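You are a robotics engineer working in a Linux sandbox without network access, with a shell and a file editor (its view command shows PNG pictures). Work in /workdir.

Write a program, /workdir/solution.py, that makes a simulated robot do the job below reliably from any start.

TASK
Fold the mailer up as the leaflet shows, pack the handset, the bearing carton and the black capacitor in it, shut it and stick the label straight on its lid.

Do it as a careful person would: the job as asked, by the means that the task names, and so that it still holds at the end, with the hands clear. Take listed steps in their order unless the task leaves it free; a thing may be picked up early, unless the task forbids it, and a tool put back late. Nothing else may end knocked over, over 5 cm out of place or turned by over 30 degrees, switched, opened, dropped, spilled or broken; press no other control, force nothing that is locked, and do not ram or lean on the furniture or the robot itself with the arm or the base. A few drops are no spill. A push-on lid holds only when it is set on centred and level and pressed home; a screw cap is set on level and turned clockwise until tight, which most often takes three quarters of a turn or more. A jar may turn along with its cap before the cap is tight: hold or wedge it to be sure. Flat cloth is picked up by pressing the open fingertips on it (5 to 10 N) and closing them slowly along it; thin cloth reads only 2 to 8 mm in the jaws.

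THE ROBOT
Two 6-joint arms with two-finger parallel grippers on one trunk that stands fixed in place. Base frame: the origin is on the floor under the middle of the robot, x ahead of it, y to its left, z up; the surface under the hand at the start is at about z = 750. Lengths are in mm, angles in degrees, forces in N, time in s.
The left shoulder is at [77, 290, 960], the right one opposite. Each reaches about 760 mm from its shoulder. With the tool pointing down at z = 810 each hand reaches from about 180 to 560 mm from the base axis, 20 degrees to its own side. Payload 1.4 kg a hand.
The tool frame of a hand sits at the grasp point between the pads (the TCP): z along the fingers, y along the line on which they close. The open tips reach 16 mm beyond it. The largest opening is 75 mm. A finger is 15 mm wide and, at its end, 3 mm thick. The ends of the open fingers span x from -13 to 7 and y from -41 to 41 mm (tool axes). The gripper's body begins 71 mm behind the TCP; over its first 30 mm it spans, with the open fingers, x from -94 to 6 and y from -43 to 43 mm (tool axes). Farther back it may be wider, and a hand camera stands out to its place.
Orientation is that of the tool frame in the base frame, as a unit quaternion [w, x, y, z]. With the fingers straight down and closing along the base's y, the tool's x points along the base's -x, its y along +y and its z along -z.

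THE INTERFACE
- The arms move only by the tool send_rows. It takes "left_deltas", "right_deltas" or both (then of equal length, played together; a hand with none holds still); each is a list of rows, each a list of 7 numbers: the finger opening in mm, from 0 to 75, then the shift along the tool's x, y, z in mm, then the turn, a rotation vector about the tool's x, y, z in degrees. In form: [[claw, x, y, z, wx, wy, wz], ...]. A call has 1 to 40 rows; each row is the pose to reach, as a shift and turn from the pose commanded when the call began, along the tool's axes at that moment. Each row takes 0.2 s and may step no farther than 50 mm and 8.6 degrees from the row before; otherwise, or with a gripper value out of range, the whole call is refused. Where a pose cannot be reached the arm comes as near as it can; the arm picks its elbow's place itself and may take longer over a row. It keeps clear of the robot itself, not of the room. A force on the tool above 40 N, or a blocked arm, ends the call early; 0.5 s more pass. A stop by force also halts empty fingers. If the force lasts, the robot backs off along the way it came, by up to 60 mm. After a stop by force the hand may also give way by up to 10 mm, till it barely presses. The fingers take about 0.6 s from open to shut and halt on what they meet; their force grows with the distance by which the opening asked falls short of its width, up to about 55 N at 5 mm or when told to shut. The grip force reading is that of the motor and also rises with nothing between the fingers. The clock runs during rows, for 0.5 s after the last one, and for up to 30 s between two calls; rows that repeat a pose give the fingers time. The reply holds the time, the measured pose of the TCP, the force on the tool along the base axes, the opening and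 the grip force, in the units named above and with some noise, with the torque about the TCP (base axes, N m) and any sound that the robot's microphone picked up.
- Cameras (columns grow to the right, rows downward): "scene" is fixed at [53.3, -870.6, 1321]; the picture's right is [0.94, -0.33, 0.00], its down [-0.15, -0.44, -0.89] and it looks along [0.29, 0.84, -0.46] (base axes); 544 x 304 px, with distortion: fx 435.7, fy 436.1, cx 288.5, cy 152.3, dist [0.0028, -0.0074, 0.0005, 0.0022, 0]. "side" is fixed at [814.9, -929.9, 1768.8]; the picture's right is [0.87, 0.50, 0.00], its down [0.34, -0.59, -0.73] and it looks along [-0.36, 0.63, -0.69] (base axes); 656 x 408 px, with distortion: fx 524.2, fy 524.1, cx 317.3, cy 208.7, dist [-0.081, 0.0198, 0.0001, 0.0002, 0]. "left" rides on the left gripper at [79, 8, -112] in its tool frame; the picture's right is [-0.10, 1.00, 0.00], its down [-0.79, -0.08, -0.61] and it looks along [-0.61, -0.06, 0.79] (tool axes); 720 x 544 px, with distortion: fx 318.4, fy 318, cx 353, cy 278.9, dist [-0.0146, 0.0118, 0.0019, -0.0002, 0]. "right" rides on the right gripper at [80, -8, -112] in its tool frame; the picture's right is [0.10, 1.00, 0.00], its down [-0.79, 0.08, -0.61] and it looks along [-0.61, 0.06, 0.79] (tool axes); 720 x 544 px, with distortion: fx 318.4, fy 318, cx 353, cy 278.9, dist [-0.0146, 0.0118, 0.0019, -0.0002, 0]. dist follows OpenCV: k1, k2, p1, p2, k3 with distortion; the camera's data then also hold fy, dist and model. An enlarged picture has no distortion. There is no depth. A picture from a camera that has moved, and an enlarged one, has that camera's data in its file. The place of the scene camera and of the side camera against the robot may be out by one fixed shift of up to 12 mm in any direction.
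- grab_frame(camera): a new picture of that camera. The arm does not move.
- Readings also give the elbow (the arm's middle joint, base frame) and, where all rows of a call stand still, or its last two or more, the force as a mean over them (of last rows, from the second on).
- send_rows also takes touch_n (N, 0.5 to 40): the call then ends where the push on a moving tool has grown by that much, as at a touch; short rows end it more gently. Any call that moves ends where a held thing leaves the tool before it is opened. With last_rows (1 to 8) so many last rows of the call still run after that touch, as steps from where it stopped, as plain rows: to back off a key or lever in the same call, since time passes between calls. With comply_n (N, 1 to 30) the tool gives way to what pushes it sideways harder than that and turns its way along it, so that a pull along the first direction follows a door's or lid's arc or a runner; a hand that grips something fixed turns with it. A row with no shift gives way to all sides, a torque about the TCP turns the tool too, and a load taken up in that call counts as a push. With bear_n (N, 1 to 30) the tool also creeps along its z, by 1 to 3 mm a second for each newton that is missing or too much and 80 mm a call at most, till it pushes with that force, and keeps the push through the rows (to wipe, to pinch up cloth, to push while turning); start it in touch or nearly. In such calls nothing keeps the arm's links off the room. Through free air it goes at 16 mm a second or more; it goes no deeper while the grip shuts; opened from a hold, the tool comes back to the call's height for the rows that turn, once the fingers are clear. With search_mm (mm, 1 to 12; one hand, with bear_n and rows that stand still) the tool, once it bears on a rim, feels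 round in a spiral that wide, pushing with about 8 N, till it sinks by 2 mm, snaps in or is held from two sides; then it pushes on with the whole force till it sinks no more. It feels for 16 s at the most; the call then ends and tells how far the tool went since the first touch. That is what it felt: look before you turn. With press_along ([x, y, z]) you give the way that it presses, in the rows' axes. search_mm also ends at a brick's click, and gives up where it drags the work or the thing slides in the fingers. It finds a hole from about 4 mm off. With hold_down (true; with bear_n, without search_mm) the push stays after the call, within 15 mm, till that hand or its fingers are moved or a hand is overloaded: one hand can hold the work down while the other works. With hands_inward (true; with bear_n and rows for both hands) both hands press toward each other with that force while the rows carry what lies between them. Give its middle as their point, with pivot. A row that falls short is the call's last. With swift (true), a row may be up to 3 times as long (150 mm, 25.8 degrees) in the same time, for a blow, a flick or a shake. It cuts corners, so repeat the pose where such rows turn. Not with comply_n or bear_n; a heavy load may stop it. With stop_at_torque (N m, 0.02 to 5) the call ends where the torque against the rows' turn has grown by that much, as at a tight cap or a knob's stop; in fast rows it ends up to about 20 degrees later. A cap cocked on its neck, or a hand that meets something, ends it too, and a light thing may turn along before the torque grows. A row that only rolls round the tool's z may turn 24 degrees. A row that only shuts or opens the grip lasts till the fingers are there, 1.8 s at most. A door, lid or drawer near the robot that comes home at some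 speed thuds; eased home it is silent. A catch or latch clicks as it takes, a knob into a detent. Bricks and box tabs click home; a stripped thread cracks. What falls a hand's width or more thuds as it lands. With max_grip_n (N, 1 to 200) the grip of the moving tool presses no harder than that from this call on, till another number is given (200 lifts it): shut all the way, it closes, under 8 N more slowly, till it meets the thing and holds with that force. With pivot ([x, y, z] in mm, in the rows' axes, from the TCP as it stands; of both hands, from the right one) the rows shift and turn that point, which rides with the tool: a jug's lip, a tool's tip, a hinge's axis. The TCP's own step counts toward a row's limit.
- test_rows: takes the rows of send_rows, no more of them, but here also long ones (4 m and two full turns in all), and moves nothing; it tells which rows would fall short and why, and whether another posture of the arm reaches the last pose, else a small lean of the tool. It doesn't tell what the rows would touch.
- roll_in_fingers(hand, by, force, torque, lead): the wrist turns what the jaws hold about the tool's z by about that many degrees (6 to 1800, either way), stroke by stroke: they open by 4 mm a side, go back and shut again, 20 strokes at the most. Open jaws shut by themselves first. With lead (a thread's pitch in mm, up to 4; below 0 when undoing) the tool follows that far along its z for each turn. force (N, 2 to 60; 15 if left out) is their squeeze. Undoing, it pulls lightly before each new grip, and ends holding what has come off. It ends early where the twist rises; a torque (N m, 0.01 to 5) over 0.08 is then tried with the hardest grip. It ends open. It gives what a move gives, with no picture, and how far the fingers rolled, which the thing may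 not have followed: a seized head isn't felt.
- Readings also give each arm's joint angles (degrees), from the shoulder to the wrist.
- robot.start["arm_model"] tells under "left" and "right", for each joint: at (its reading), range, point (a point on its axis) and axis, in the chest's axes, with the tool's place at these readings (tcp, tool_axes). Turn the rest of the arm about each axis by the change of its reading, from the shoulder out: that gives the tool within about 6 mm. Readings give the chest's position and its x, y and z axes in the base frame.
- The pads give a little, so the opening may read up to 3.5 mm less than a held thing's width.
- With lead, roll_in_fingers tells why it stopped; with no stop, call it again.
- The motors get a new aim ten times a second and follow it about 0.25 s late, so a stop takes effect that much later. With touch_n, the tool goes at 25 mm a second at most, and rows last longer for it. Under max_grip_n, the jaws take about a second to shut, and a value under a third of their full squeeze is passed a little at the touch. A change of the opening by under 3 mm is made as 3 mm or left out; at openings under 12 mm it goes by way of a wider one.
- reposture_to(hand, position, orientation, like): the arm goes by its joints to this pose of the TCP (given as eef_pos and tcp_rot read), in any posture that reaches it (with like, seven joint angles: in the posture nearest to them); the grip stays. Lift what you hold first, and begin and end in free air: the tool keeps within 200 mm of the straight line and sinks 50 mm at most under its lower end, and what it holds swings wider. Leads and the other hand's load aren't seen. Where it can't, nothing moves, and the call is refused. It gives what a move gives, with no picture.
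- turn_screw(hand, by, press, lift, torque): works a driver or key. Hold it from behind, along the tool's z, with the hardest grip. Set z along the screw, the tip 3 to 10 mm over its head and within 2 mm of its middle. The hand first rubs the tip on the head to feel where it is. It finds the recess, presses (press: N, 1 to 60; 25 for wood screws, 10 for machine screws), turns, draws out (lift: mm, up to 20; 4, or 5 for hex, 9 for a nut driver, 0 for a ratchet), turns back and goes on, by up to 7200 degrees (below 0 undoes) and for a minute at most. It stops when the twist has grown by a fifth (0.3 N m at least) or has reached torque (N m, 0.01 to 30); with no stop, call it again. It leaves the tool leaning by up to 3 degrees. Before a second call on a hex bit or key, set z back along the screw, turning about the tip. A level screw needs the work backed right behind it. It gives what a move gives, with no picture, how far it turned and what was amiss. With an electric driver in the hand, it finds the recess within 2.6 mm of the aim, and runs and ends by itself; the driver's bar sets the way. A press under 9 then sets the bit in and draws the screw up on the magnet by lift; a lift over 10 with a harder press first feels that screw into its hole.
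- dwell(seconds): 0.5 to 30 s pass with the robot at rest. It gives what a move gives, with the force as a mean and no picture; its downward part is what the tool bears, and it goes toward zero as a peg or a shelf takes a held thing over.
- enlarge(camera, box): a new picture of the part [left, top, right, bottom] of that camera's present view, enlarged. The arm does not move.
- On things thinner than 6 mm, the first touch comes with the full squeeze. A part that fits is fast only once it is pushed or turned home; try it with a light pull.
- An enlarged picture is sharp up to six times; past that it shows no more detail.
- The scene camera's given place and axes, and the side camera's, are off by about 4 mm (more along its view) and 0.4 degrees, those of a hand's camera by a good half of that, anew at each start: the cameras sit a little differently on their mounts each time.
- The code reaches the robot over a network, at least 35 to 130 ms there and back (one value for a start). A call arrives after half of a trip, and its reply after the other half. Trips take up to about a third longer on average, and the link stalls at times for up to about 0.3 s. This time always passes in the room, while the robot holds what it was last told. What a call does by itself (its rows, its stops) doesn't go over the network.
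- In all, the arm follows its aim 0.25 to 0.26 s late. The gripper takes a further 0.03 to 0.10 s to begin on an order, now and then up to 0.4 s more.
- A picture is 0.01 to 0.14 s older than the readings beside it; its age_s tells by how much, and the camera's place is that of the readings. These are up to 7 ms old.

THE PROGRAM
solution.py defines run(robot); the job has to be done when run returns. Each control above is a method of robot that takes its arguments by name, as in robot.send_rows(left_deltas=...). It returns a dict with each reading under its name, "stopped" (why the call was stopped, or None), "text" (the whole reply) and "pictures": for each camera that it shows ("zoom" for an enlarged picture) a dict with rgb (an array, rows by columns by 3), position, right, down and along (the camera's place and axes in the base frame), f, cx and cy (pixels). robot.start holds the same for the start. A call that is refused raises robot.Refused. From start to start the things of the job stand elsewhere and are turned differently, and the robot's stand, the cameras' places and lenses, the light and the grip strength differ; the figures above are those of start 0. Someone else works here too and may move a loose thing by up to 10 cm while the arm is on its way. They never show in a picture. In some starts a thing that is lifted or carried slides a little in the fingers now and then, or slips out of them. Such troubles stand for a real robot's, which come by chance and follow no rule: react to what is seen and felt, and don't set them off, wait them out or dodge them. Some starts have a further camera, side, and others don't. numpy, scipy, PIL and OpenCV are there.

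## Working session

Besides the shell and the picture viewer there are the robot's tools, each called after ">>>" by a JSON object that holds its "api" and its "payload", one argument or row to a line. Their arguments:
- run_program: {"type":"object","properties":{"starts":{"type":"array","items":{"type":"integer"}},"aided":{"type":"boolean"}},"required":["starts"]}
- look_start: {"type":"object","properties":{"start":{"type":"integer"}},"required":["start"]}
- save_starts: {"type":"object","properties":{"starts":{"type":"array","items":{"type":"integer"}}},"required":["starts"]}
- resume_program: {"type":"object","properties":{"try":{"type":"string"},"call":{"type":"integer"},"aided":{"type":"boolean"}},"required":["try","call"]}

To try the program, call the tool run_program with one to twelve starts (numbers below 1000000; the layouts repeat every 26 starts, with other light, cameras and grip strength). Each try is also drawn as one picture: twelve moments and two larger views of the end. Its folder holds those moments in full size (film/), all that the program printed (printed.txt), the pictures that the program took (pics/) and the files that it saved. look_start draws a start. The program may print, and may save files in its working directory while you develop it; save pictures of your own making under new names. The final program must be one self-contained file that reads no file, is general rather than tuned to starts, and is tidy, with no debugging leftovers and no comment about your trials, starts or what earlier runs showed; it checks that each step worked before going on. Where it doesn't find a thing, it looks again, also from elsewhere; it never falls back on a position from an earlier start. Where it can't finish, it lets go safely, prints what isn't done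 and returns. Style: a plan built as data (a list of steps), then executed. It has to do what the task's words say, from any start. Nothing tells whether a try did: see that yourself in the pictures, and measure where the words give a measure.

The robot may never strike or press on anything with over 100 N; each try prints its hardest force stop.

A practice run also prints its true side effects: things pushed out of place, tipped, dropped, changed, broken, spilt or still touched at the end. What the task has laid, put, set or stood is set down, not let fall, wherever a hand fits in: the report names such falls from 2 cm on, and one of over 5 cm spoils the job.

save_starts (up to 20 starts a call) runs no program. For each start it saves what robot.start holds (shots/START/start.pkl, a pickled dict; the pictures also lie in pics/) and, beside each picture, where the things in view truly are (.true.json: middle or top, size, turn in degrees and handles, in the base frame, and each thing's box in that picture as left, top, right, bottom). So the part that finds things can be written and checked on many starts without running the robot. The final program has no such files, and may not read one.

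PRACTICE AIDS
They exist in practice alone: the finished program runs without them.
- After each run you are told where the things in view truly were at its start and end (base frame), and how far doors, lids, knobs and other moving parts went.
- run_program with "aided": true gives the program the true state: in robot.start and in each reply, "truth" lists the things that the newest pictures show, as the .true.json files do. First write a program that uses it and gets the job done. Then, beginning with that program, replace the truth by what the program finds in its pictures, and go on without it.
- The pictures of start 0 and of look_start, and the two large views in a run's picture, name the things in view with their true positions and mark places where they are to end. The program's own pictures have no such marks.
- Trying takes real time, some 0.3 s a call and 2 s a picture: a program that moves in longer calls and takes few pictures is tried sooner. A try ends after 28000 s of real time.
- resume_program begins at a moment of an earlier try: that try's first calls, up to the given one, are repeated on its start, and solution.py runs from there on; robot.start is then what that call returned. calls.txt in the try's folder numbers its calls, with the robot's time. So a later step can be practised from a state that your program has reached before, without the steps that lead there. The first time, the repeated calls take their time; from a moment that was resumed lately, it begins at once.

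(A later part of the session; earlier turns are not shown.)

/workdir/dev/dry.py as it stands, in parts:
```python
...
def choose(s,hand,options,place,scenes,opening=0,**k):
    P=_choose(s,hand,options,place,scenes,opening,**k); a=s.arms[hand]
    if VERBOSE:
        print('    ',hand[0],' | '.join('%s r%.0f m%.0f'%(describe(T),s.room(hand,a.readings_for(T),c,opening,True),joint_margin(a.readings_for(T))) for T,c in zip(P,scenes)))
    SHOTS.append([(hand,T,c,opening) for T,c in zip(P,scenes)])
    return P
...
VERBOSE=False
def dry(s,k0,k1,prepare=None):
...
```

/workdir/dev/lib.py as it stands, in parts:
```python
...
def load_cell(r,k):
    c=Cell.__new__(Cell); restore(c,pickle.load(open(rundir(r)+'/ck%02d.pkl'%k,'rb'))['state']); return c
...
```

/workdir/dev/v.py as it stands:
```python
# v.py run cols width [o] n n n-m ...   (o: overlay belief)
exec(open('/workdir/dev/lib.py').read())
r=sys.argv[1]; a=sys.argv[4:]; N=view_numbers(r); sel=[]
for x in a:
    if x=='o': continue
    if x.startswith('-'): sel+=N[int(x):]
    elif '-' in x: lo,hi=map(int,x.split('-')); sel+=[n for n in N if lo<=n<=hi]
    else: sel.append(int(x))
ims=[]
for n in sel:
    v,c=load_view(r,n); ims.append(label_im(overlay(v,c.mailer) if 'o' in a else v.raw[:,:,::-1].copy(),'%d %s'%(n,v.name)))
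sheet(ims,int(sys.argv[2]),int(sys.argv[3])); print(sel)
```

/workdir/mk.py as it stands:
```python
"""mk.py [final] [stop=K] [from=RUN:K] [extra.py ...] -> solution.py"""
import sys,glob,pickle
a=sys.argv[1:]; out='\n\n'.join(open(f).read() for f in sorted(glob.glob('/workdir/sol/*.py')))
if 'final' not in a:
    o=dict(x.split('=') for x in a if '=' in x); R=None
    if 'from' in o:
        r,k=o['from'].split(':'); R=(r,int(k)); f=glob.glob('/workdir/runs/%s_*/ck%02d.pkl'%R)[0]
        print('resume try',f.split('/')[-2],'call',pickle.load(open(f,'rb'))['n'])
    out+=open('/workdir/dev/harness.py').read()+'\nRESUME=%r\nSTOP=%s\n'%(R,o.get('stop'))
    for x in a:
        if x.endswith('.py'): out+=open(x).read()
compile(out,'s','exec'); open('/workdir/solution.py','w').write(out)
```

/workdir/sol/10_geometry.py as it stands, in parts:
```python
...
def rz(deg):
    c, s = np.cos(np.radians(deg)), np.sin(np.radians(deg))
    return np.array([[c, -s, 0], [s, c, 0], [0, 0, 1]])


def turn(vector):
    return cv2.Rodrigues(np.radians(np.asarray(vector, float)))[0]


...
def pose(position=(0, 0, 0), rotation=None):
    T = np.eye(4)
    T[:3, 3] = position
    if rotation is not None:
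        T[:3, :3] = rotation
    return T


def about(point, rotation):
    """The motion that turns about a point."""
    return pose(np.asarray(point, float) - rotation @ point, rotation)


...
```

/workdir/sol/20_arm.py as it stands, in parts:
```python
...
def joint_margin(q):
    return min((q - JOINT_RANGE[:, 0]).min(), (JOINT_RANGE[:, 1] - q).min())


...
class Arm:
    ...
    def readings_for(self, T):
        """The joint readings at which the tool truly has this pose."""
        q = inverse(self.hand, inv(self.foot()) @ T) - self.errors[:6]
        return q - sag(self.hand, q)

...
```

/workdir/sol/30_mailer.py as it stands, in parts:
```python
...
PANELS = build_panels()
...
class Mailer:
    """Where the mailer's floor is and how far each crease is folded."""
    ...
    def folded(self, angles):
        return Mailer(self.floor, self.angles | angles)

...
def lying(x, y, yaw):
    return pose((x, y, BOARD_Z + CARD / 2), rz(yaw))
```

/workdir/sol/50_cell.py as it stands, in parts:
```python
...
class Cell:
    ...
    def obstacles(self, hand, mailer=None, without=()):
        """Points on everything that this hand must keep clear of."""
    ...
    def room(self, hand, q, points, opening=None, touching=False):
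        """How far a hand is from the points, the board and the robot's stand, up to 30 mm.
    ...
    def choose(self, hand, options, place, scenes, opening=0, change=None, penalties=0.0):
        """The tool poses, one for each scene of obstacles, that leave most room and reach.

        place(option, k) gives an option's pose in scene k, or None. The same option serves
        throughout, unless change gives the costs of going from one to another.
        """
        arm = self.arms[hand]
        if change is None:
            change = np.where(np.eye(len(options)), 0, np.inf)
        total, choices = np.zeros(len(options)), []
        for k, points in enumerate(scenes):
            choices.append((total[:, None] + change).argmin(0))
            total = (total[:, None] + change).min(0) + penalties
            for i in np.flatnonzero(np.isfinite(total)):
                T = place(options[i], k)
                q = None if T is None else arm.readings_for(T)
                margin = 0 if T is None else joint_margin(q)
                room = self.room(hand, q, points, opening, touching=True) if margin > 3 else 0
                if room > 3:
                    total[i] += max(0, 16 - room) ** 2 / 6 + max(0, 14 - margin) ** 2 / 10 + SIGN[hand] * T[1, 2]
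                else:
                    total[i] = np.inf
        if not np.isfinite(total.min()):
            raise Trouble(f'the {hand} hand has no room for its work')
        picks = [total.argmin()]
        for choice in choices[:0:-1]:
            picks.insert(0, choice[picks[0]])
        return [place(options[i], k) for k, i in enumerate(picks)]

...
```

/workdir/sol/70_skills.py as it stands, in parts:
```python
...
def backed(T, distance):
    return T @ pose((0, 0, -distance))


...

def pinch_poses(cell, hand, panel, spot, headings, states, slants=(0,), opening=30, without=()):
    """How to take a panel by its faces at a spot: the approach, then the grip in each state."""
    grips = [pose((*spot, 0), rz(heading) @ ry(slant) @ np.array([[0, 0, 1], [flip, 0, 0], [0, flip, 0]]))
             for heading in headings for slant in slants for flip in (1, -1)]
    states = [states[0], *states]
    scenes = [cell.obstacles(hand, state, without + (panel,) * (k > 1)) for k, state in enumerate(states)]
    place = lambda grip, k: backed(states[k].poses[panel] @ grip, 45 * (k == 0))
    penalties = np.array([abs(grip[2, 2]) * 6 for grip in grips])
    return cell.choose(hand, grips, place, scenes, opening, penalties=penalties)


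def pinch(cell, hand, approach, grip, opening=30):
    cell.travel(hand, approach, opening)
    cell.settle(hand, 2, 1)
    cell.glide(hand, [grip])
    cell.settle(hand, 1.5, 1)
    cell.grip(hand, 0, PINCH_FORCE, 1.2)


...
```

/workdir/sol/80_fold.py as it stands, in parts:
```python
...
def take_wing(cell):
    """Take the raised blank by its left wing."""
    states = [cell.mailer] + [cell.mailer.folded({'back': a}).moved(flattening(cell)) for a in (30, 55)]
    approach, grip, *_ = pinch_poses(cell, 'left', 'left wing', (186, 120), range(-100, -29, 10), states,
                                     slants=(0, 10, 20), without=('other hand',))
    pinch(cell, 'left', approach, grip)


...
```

```bash
cd /workdir && python3 - <<'EOF'
import re
p='sol/50_cell.py'; s=open(p).read()
s=s.replace("""        for k, points in enumerate(scenes):
            choices.append""","""        for k, (points, jaws) in enumerate(zip(scenes, np.broadcast_to(opening, len(scenes)))):
            choices.append""").replace("room = self.room(hand, q, points, opening, touching=True) if margin > 3 else 0","room = self.room(hand, q, points, jaws, touching=True) if margin > 3 else 0")
open(p,'w').write(s)
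p='sol/70_skills.py'; s=open(p).read()
a=s.index('def pinch_poses'); b=s.index('def pinch(')
s=s[:a]+'''def pinch_poses(cell, hand, panel, spot, headings, states, bends=(0,), opening=30, without=()):
    """How to take a panel by its faces at a spot: the approach, then the grip in each state.

    The shutting jaws may fold the panel further by one of the bends.
    """
    _, crease, axis, _ = PANELS[panel]
    options = list(product(bends, headings, (1, -1)))
    grips = [about(crease, turn(axis * bend)) @ pose((*spot, 0), rz(heading) @ [[0, 0, 1], [flip, 0, 0], [0, flip, 0]])
             for bend, heading, flip in options]
    states = [states[0], *states]
    scenes = [cell.obstacles(hand, state, without + (panel,) * (k > 1)) for k, state in enumerate(states)]
    place = lambda grip, k: backed(states[k].poses[panel] @ grip, 45 * (k == 0))
    openings = [opening, opening] + [5] * (len(states) - 2)
    return cell.choose(hand, grips, place, scenes, openings, penalties=np.array([abs(o[0]) / 10 for o in options]))


'''+s[b:]
open(p,'w').write(s)
p='sol/80_fold.py'; s=open(p).read()
s=s.replace("""range(-100, -29, 10), states,
                                     slants=(0, 10, 20), without=('other hand',))
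    pinch(cell, 'left', approach, grip)""","""range(-100, -39, 10), states,
                                     bends=(15, 25, 35), opening=75, without=('other hand',))
    pinch(cell, 'left', approach, grip, 75)""")
open(p,'w').write(s)
p='dev/dry.py'; s=open(p).read()
s=s.replace("s.room(hand,a.readings_for(T),c,opening,True),joint_margin(a.readings_for(T))) for T,c in zip(P,scenes)))","s.room(hand,a.readings_for(T),c,o,True),joint_margin(a.readings_for(T))) for T,c,o in zip(P,scenes,O)))").replace("a=s.arms[hand]\n    if VERBOSE","a=s.arms[hand]; O=np.broadcast_to(opening,len(scenes))\n    if VERBOSE").replace("SHOTS.append([(hand,T,c,opening) for T,c in zip(P,scenes)])","SHOTS.append([(hand,T,c,o) for T,c,o in zip(P,scenes,O)])")
open(p,'w').write(s)
EOF
python3 dev/dry.py 3 6 4; python3 dev/dry.py 3 6 2>&1 | tail -30
```

```text
   3 slide the blank to the edge
     r h90 l15 s-60 r20 m28 | h90 l15 s-60 r12 m32 | h90 l15 s-60 r12 m34 | h90 l15 s-60 r12 m49
     l h-120 l15 s30 r24 m33 | h-120 l15 s30 r13 m38
   4 tip the blank
     r h90 l12 s-0 r25 m58 | h90 l12 s-0 r13 m59 | h90 l12 s-0 r13 m59
   5 take the wing
     l h-83 l66 s67 r24 m17 | h-83 l66 s67 r19 m21 | h-80 l74 s55 r22 m20 | h-75 l84 s31 r21 m17
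   6 bend the back wall
     r h90 l15 s-30 r24 m39 | h90 l15 s-30 r13 m43 | h90 l15 s-30 r13 m43
4 ok t76 cpu 3 [396.7  14.1 762.8] -12
0 ok t76 cpu 4 [296.7 -85.9 762.8] -12
1 ok t73 cpu 4 [346.7 -43.9 762.8] -12
2 ok t76 cpu 4 [401.3  37.8 762.8] -18
3 ok t74 cpu 4 [296.7 -35.9 762.8] -12
4 ok t76 cpu 4 [396.7  14.1 762.8] -12
5 ok t75 cpu 4 [346.7 -85.9 762.8] -12
6 ok t71 cpu 3 [346.7  64.1 762.8] -12
7 ok t76 cpu 3 [284.8 -66.4 762.8] -2
8 ok t76 cpu 4 [396.7 -35.9 762.8] -12
9 ok t76 cpu 3 [446.7  14.1 762.8] -12
10 ok t82 cpu 4 [ 389.8 -120.5  762.8] -6
11 ok t73 cpu 3 [296.7  64.1 762.8] -12
12 ok t82 cpu 4 [ 349.7 -198.3  762.8] -15
13 ok t79 cpu 3 [351.3 -62.2 762.8] -18
14 ok t74 cpu 4 [401.3 -12.2 762.8] -18
15 ok t76 cpu 4 [346.7 -35.9 762.8] -12
16 ok t75 cpu 4 [346.7 -35.9 762.8] -12
17 ok t102 cpu 6 [339.6 -10.8 762.8] -6
18 ok t73 cpu 4 [346.7  14.1 762.8] -12
19 ok t76 cpu 4 [396.7 -85.9 762.8] -12
20 ok t78 cpu 4 [ 337.9 -146.7  762.8] -4
21 ok t72 cpu 4 [351.3 -12.2 762.8] -18
22 ok t76 cpu 3 [451.3 -12.2 762.8] -18
23 ok t112 cpu 6 [346.5  -5.5 762.8] -12
24 ok t76 cpu 3 [446.7  14.1 762.8] -12
25 ok t75 cpu 3 [396.7  14.1 762.8] -12
```

```bash
cd /workdir && python3 mk.py from=026:5
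```

```text
resume try 026_start4 call 130
```

>>> {"api": "resume_program", "payload": {
  "try": "026_start4",
  "call": 130,
  "aided": true
}}

```text
start 4: the program ran to its end; ended at 159 s after 48 calls; force stops 0; side effects: post box is still touched; picture: runs/027_start4/film.png
truly, at the start (base frame, mm): mailer middle [437.0, 10.0, 763.0], turned -90.0 degrees; handset middle [420.0, 396.0, 770.0], turned -44.0 degrees; mailer inside top [441.0, 10.0, 764.0], turned -90.0 degrees; bearing carton middle [320.0, 214.0, 770.0], turned 106.0 degrees; black capacitor middle [486.0, 304.0, 771.0], turned -36.0 degrees; label middle [477.0, -310.0, 837.0], turned -90.0 degrees; mailer right front ear middle [352.0, -98.0, 763.0], turned to -0.0 degrees (shut 90.0, open 0.0); mailer front wall middle [350.0, 10.0, 763.0], turned to 0.0 degrees (shut 90.0, open 0.0); mailer left front ear middle [352.0, 118.0, 763.0], turned to -0.0 degrees (shut 90.0, open 0.0); mailer left inner wall middle [437.0, 193.0, 763.0], turned to -0.0 degrees (shut 90.0, open 0.0); mailer left wall top middle [437.0, 160.0, 763.0], turned to -0.0 degrees (shut 90.0, open 0.0); mailer left outer wall middle [437.0, 127.0, 763.0], turned to 0.0 degrees (shut 90.0, open 0.0); mailer right outer wall middle [437.0, -107.0, 763.0], turned to 0.0 degrees (shut 90.0, open 0.0); mailer right wall top middle [437.0, -140.0, 763.0], turned to -0.0 degrees (shut 90.0, open 0.0); mailer right inner wall middle [437.0, -173.0, 763.0], turned to -0.0 degrees (shut 90.0, open 0.0); mailer left back ear middle [522.0, 118.0, 763.0], turned to 0.0 degrees (shut 90.0, open 0.0)
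truly, at the end (base frame, mm): mailer middle [387.0, 13.0, 763.0], turned -102.0 degrees; handset middle [420.0, 396.0, 770.0], turned -44.0 degrees; mailer inside top [391.0, 12.0, 764.0], turned -102.0 degrees; bearing carton middle [320.0, 214.0, 770.0], turned 106.0 degrees; black capacitor middle [486.0, 304.0, 771.0], turned -36.0 degrees; label middle [477.0, -310.0, 837.0], turned -90.0 degrees; mailer left lid wing middle [566.0, 76.0, 816.0], turned to 11.8 degrees (shut 90.0, open 0.0); mailer back wall middle [470.0, -5.0, 776.0], turned to 24.4 degrees (shut 90.0, open 0.0); mailer front wall middle [303.0, 31.0, 764.0], turned to 1.2 degrees (shut 90.0, open 0.0); mailer left back ear middle [491.0, 101.0, 775.0], turned to 0.0 degrees (shut 90.0, open 0.0); mailer right outer wall middle [362.0, -101.0, 763.0], turned to 0.6 degrees (shut 90.0, open 0.0); mailer right back ear middle [445.0, -111.0, 775.0], turned to 0.0 degrees (shut 90.0, open 0.0); mailer left outer wall middle [412.0, 127.0, 763.0], turned to 0.0 degrees (shut 90.0, open 0.0); packing board middle [519.0, 10.0, 756.0], turned -90.0 degrees; mailer right front ear middle [281.0, -74.0, 764.0], turned to 1.3 degrees (shut 90.0, open 0.0); mailer right wall top middle [355.0, -134.0, 764.0], turned to 0.7 degrees (shut 90.0, open 0.0)
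truly, parts that move: mailer right front ear turns from 90 (shut) to 0 (open) degrees: -0 at the start, -0 to 2.5 on the way, 1.3 at the end; mailer front wall turns from 90 (shut) to 0 (open) degrees: 0 at the start, -6.2 to 1.2 on the way, 1.2 at the end; mailer left front ear turns from 90 (shut) to 0 (open) degrees: -0 at the start, -0 to -0 on the way, 0 at the end; mailer left inner wall turns from 90 (shut) to 0 (open) degrees: -0 at the start, -0 to -0 on the way, 0 at the end; mailer left wall top turns from 90 (shut) to 0 (open) degrees: -0 at the start, -0 to -0 on the way, -0 at the end; mailer left outer wall turns from 90 (shut) to 0 (open) degrees: 0 at the start, -0.3 to 0 on the way, 0 at the end; mailer right outer wall turns from 90 (shut) to 0 (open) degrees: 0 at the start, 0 to 2.9 on the way, 0.6 at the end; mailer right wall top turns from 90 (shut) to 0 (open) degrees: -0 at the start, -0 to 0.7 on the way, 0.7 at the end
== 5 take the wing (call 130)
   [140 t132 real 21 cpu 0] M [381.3  12.6 787.8] yaw -12.6 (true [380.8  13.  787. ] -12 tilt 13) front 0/-6 LW 0/24
== 6 bend the back wall (call 140)
   [153 t142 pinned] M [384.8  12.9 762.8] yaw -12.2 (true [380.8  11.  763. ] -12 tilt 0) back 32/22 lid 0/9 LW 0/26
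   [153 ] l tip(m) [161.  100.4  67.6] miss [0.4 0.9 6.1] F [ 4.5 -0.8  0.3] w 1.4
   [153 ] r tip(m) [ 6.8 -8.3  1.2] miss [9.7 6.3 3.3] F [ 0.7  0.9 19.7] w 0.0
   [158 t145 force 3.4] M [384.8  12.9 762.8] yaw -12.2 (true [380.8  11.  763. ] -12 tilt 0) back 42/36 lid 0/4 LW 0/25
   [158 ] l tip(m) [146.4 100.1  88.1] miss [0.7 1.1 2.7] F [ 4.   0.4 -2.7] w 1.4
   [158 ] r tip(m) [ 6.8 -8.3  1.1] miss [9.7 6.3 3.4] F [-0.8  0.4 18.9] w 0.0
   [163 t147 force 3.5] M [384.8  12.9 762.8] yaw -12.2 (true [380.8  11.  763. ] -12 tilt 0) back 52/47 lid 0/3 LW 0/25
   [163 ] l tip(m) [128.6 100.  103.6] miss [1.3 1.1 1.6] F [ 3.1 -1.7 -2.6] w 1.4
   [163 ] r tip(m) [ 6.8 -8.3  1.1] miss [9.7 6.3 3.4] F [-0.1  0.  19.4] w 0.0
   [168 t149 force 3.3] M [384.8  12.9 762.8] yaw -12.2 (true [380.8  11.  763. ] -12 tilt 0) back 60/56 LW 0/25
   [168 ] l tip(m) [111.8  99.6 113.5] miss [2.8 1.2 1. ] F [ 2.8 -1.3 -2.8] w 1.4
   [168 ] r tip(m) [ 6.8 -8.2  1.1] miss [9.7 6.3 3.4] F [-0.6  0.7 19.2] w 0.0
   [178 t159 real 66 cpu 2] M [382.2  10.9 763.1] yaw -12.5 (true [380.8  11.  763. ] -12 tilt 0) back 24/24 LW 13/12
```

```bash
cd /workdir && python3 dev/v.py 027 3 520 151-180; grep -i -n "motion\|send_rows" runs/027_start4/calls.txt | tail -3
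```

```text
[151, 152, 153, 158, 163, 168, 176, 177, 178]
171:171 155.4 s send_rows
173:173 157.1 s send_rows
175:175 158.7 s send_rows
```

View /workdir/dev/m.png

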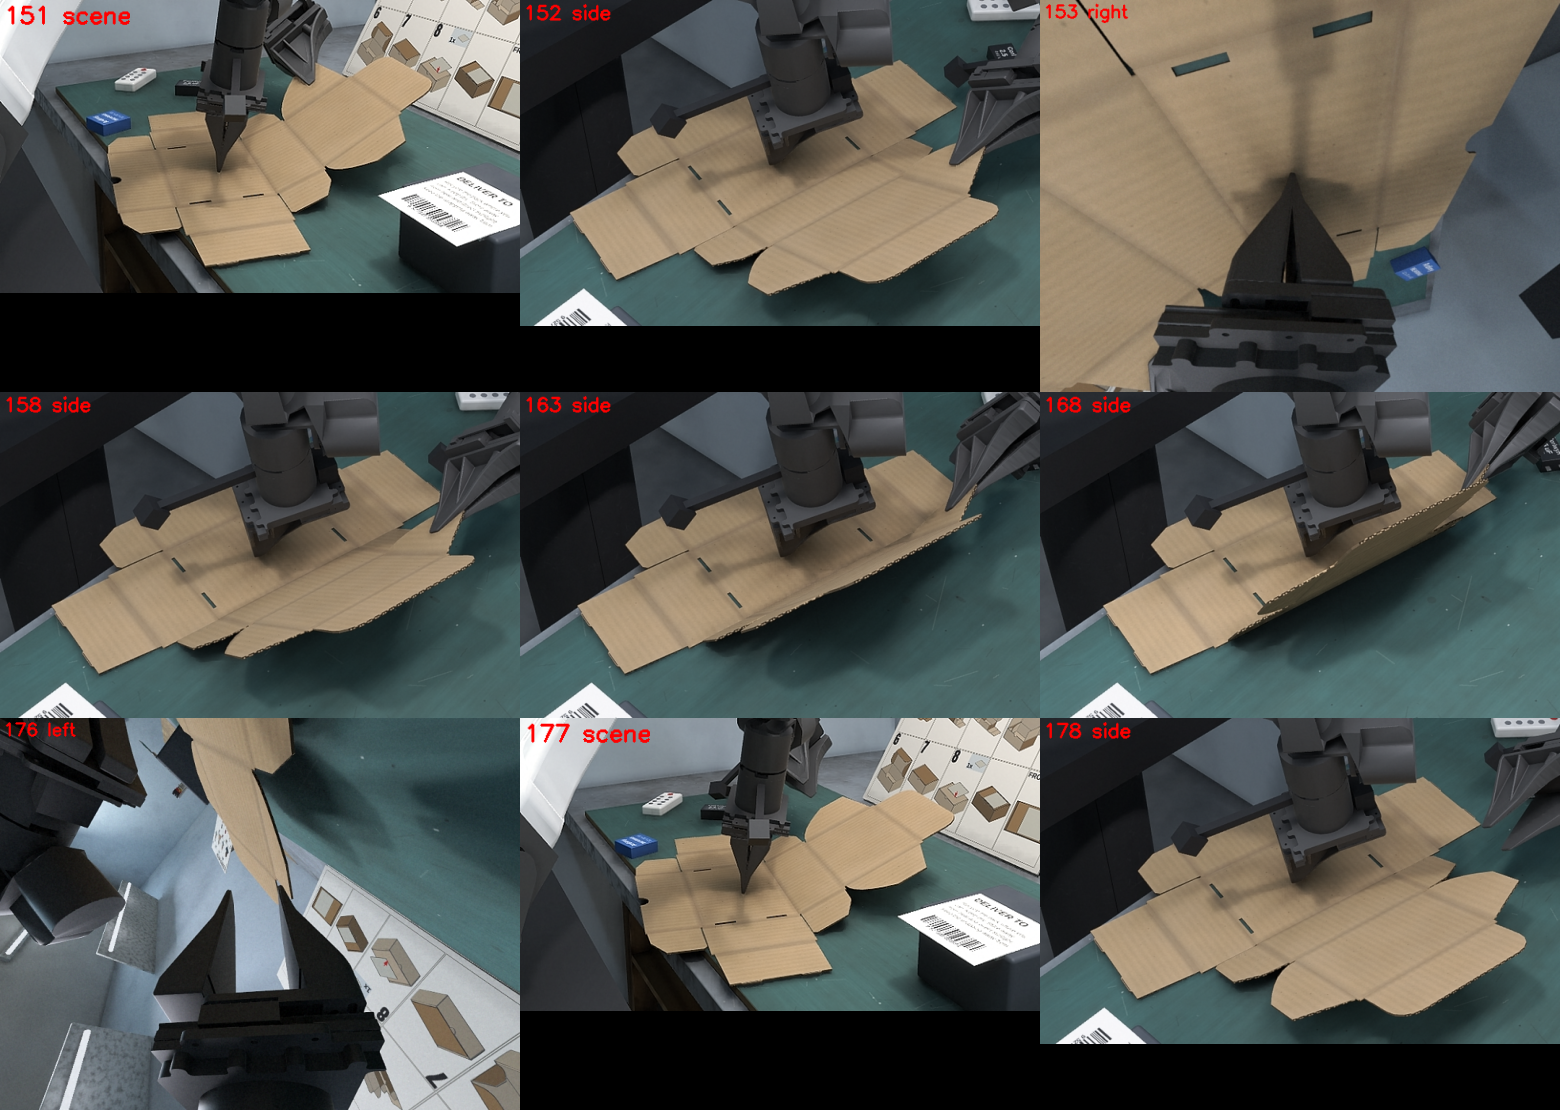

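```bash
cd /workdir && cat > dev/t4.py <<'EOF'
exec(open('/workdir/dev/lib.py').read())
c=load_cell('027',7); a=c.arms['left']; a.errors[:]=0; c.items={}
_, crease, axis, _ = PANELS['left wing']
TH=(20,30,45,60,75,90,105,120,135,150,158)
print(' '*20,TH)
for x,y,yaw in ((400,0,0),(400,0,20),(400,-80,0),(450,0,0)):
 print(x,y,yaw)
 for flip in (-1,1):
  for hd in range(-140,-59,10):
    out=[]
    for th in TH:
        m=Mailer(lying(x,y,yaw),{'back':th}); pts=c.obstacles('left',m,('other hand','left wing')); ok=[]
        for b in range(-30,51,10):
            T=m.folded({'left wing':b}).poses['left wing']@pose((186,120,0),rz(hd)@[[0,0,1],[flip,0,0],[0,flip,0]]); q=a.readings_for(T)
            if joint_margin(q)>7 and c.room('left',q,pts,5,True)>7: ok.append(b)
        out.append('%3d..%-3d'%(ok[0],ok[-1]) if ok else '   --   ')
    if sum('--' not in o for o in out)>3: print(flip,'%4d'%hd,' '.join(out))
EOF
python3 dev/t4.py
```

```text
                     (20, 30, 45, 60, 75, 90, 105, 120, 135, 150, 158)
400 0 0
-1 -140    --       --       --     30..50    0..50  -20..50  -30..50  -30..50  -30..10  -30..-20 -30..-30
-1 -130    --       --       --     20..50    0..50  -20..50  -20..50  -30..50  -30..10  -30..-20 -30..-30
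-1 -120    --       --     30..50   10..50    0..50  -10..50  -20..50  -20..20  -20..0   -20..-10 -20..-20
-1 -110    --     50..50   20..50   10..50    0..50  -10..50  -10..40  -10..10  -10..0   -10..-10    --   
-1 -100  50..50   20..50   10..50   10..50    0..50    0..50    0..20    0..0     0..0      --       --   
-1  -90  10..50   10..50   10..50   10..50   10..50   10..10     --       --       --       --       --   
-1  -80  20..50   10..50   10..50   20..50     --       --       --       --       --       --       --   
-1  -70  20..50   20..50   20..50   50..50     --       --       --       --       --       --       --   
1 -140    --       --       --       --      0..10  -20..0   -30..0   -30..0   -30..10  -30..-10 -30..-20
1 -130    --       --       --     10..10    0..0   -20..0   -30..0   -30..0   -30..10  -30..-10 -30..-20
1 -120    --       --       --       --      0..0   -10..0   -30..0   -30..0   -30..0   -30..-10 -30..-10
1 -110    --       --       --       --      0..0   -10..0   -20..0   -30..0   -30..0   -30..-10 -30..-20
1 -100    --       --       --      0..0     0..0     0..0   -10..0   -20..0   -30..-10 -30..-20 -30..-20
400 0 20
-1 -140    --       --     20..50    0..50  -20..50  -30..50  -30..50  -30..40  -30..30  -30..-20    --   
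-1 -130    --     30..50   10..50  -10..50  -20..50  -30..50  -30..50  -30..50  -30..0   -30..-20    --   
-1 -120  30..50   10..50    0..50  -10..50  -20..50  -30..50  -30..50  -30..10  -30..-10 -30..-30    --   
-1 -110  10..50    0..50    0..50  -10..50  -20..50  -30..50  -30..20  -30..0   -30..-20 -30..-30    --   
-1 -100  10..50   10..50    0..50    0..50  -10..50  -20..50  -30..0   -30..-10 -30..-20 -30..-30 -30..-30
-1  -90  10..50   10..50    0..50   10..50   20..50     --    -10..-10 -20..-10 -30..-20 -30..-20 -30..-30
-1  -80  20..50   10..50   20..50   40..50     --       --       --       --    -20..-20 -20..-20 -20..-20
1 -140    --       --       --    -10..-10 -20..-10 -30..-10 -30..-20 -30..-20 -30..-20 -30..-30    --   
1 -130    --       --       --    -10..-10 -20..-10 -30..-10 -30..-10 -30..-20 -30..-10 -30..-30    --   
1 -120    --       --       --    -10..-10 -20..-10 -30..-10 -30..-20 -30..-10 -30..-10 -30..-20 -30..-30
1 -110    --       --       --    -10..-10 -20..-20 -30..-20 -30..-20 -30..-20 -30..-10 -30..-20 -30..-20
1 -100    --       --       --       --       --    -20..-20 -30..-20 -30..-20 -30..-10 -30..-20 -30..-20
1  -90    --       --       --       --       --       --    -30..-30 -30..-20 -30..-20 -30..-20 -30..-20
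400 -80 0
-1 -140    --       --       --     40..50    0..50  -20..50  -30..50  -30..50  -30..30  -30..0   -30..-20
-1 -130    --       --       --     20..50    0..50  -20..50  -30..50  -30..50  -30..10  -30..-10 -30..-20
-1 -120    --       --     40..50   10..50  -10..50  -20..50  -30..50  -30..30  -30..0   -30..-10 -30..-20
-1 -110    --       --     20..50    0..50  -10..50  -20..50  -20..50  -30..10  -30..0   -30..-10 -30..-20
-1 -100    --     10..50   10..50    0..50    0..50  -10..50  -20..20  -20..0   -20..-10 -20..-10 -20..-20
-1  -90  10..50   10..50    0..50    0..50    0..50    0..10    0..0      --    -10..-10 -10..-10 -10..-10
-1  -80  20..50   10..50   10..50   10..50     --       --       --       --       --       --       --   
-1  -70  20..50   20..50   20..50   40..50     --       --       --       --       --       --       --   
1 -140    --       --       --       --      0..0   -20..-10 -30..-10 -30..-10 -30..0   -30..-10 -30..-20
1 -130    --       --       --       --    -10..0   -20..-10 -30..-10 -30..-10 -30..0   -30..-10 -30..-20
1 -120    --       --       --       --    -10..-10 -20..-10 -30..-10 -30..-10 -30..0   -30..-10 -30..-10
1 -110    --       --       --       --    -10..-10 -20..-10 -30..-10 -30..-10 -30..-10 -30..-10 -30..-20
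1 -100    --       --       --       --       --    -10..-10 -20..-10 -30..-10 -30..-10 -30..-20 -30..-20
1  -90    --       --       --       --       --       --       --    -20..-20 -30..-10 -30..-20 -30..-20
450 0 0
-1 -140    --       --       --       --     20..50  -10..50  -30..50  -30..50  -30..30  -30..0   -30..-20
-1 -130    --       --       --     40..50   10..50  -10..50  -20..50  -20..50  -30..10  -30..-10 -30..-20
-1 -120    --       --       --     20..50   10..50  -10..50  -20..50  -20..30  -20..10  -20..-10 -20..-10
-1 -110    --       --     40..50   20..50    0..50    0..50  -10..50  -10..20  -10..0   -10..-10 -10..-10
-1 -100    --       --     20..50   10..50    0..50    0..50    0..20    0..10    0..0      --       --   
-1  -90    --     20..50   10..50   10..50   10..50   10..20     --       --       --       --       --   
-1  -80  20..50   10..50   10..50   10..50   50..50     --       --       --       --       --       --   
-1  -70  20..50   20..50   20..50   40..50     --       --       --       --       --       --       --   
1 -140    --       --       --       --     10..10  -10..10  -30..10  -30..10  -30..10  -30..0   -30..-10
1 -130    --       --       --       --     10..10  -10..10  -20..0   -30..10  -30..10  -30..0   -30..-10
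1 -120    --       --       --       --      0..0   -10..0   -20..0   -30..0   -30..0   -30..-10 -30..-10
1 -110    --       --       --       --      0..0     0..0   -10..0   -30..0   -30..0   -30..-10 -30..-20
1 -100    --       --       --       --      0..0     0..0   -10..0   -20..0   -30..-10 -30..-20 -30..-20
```

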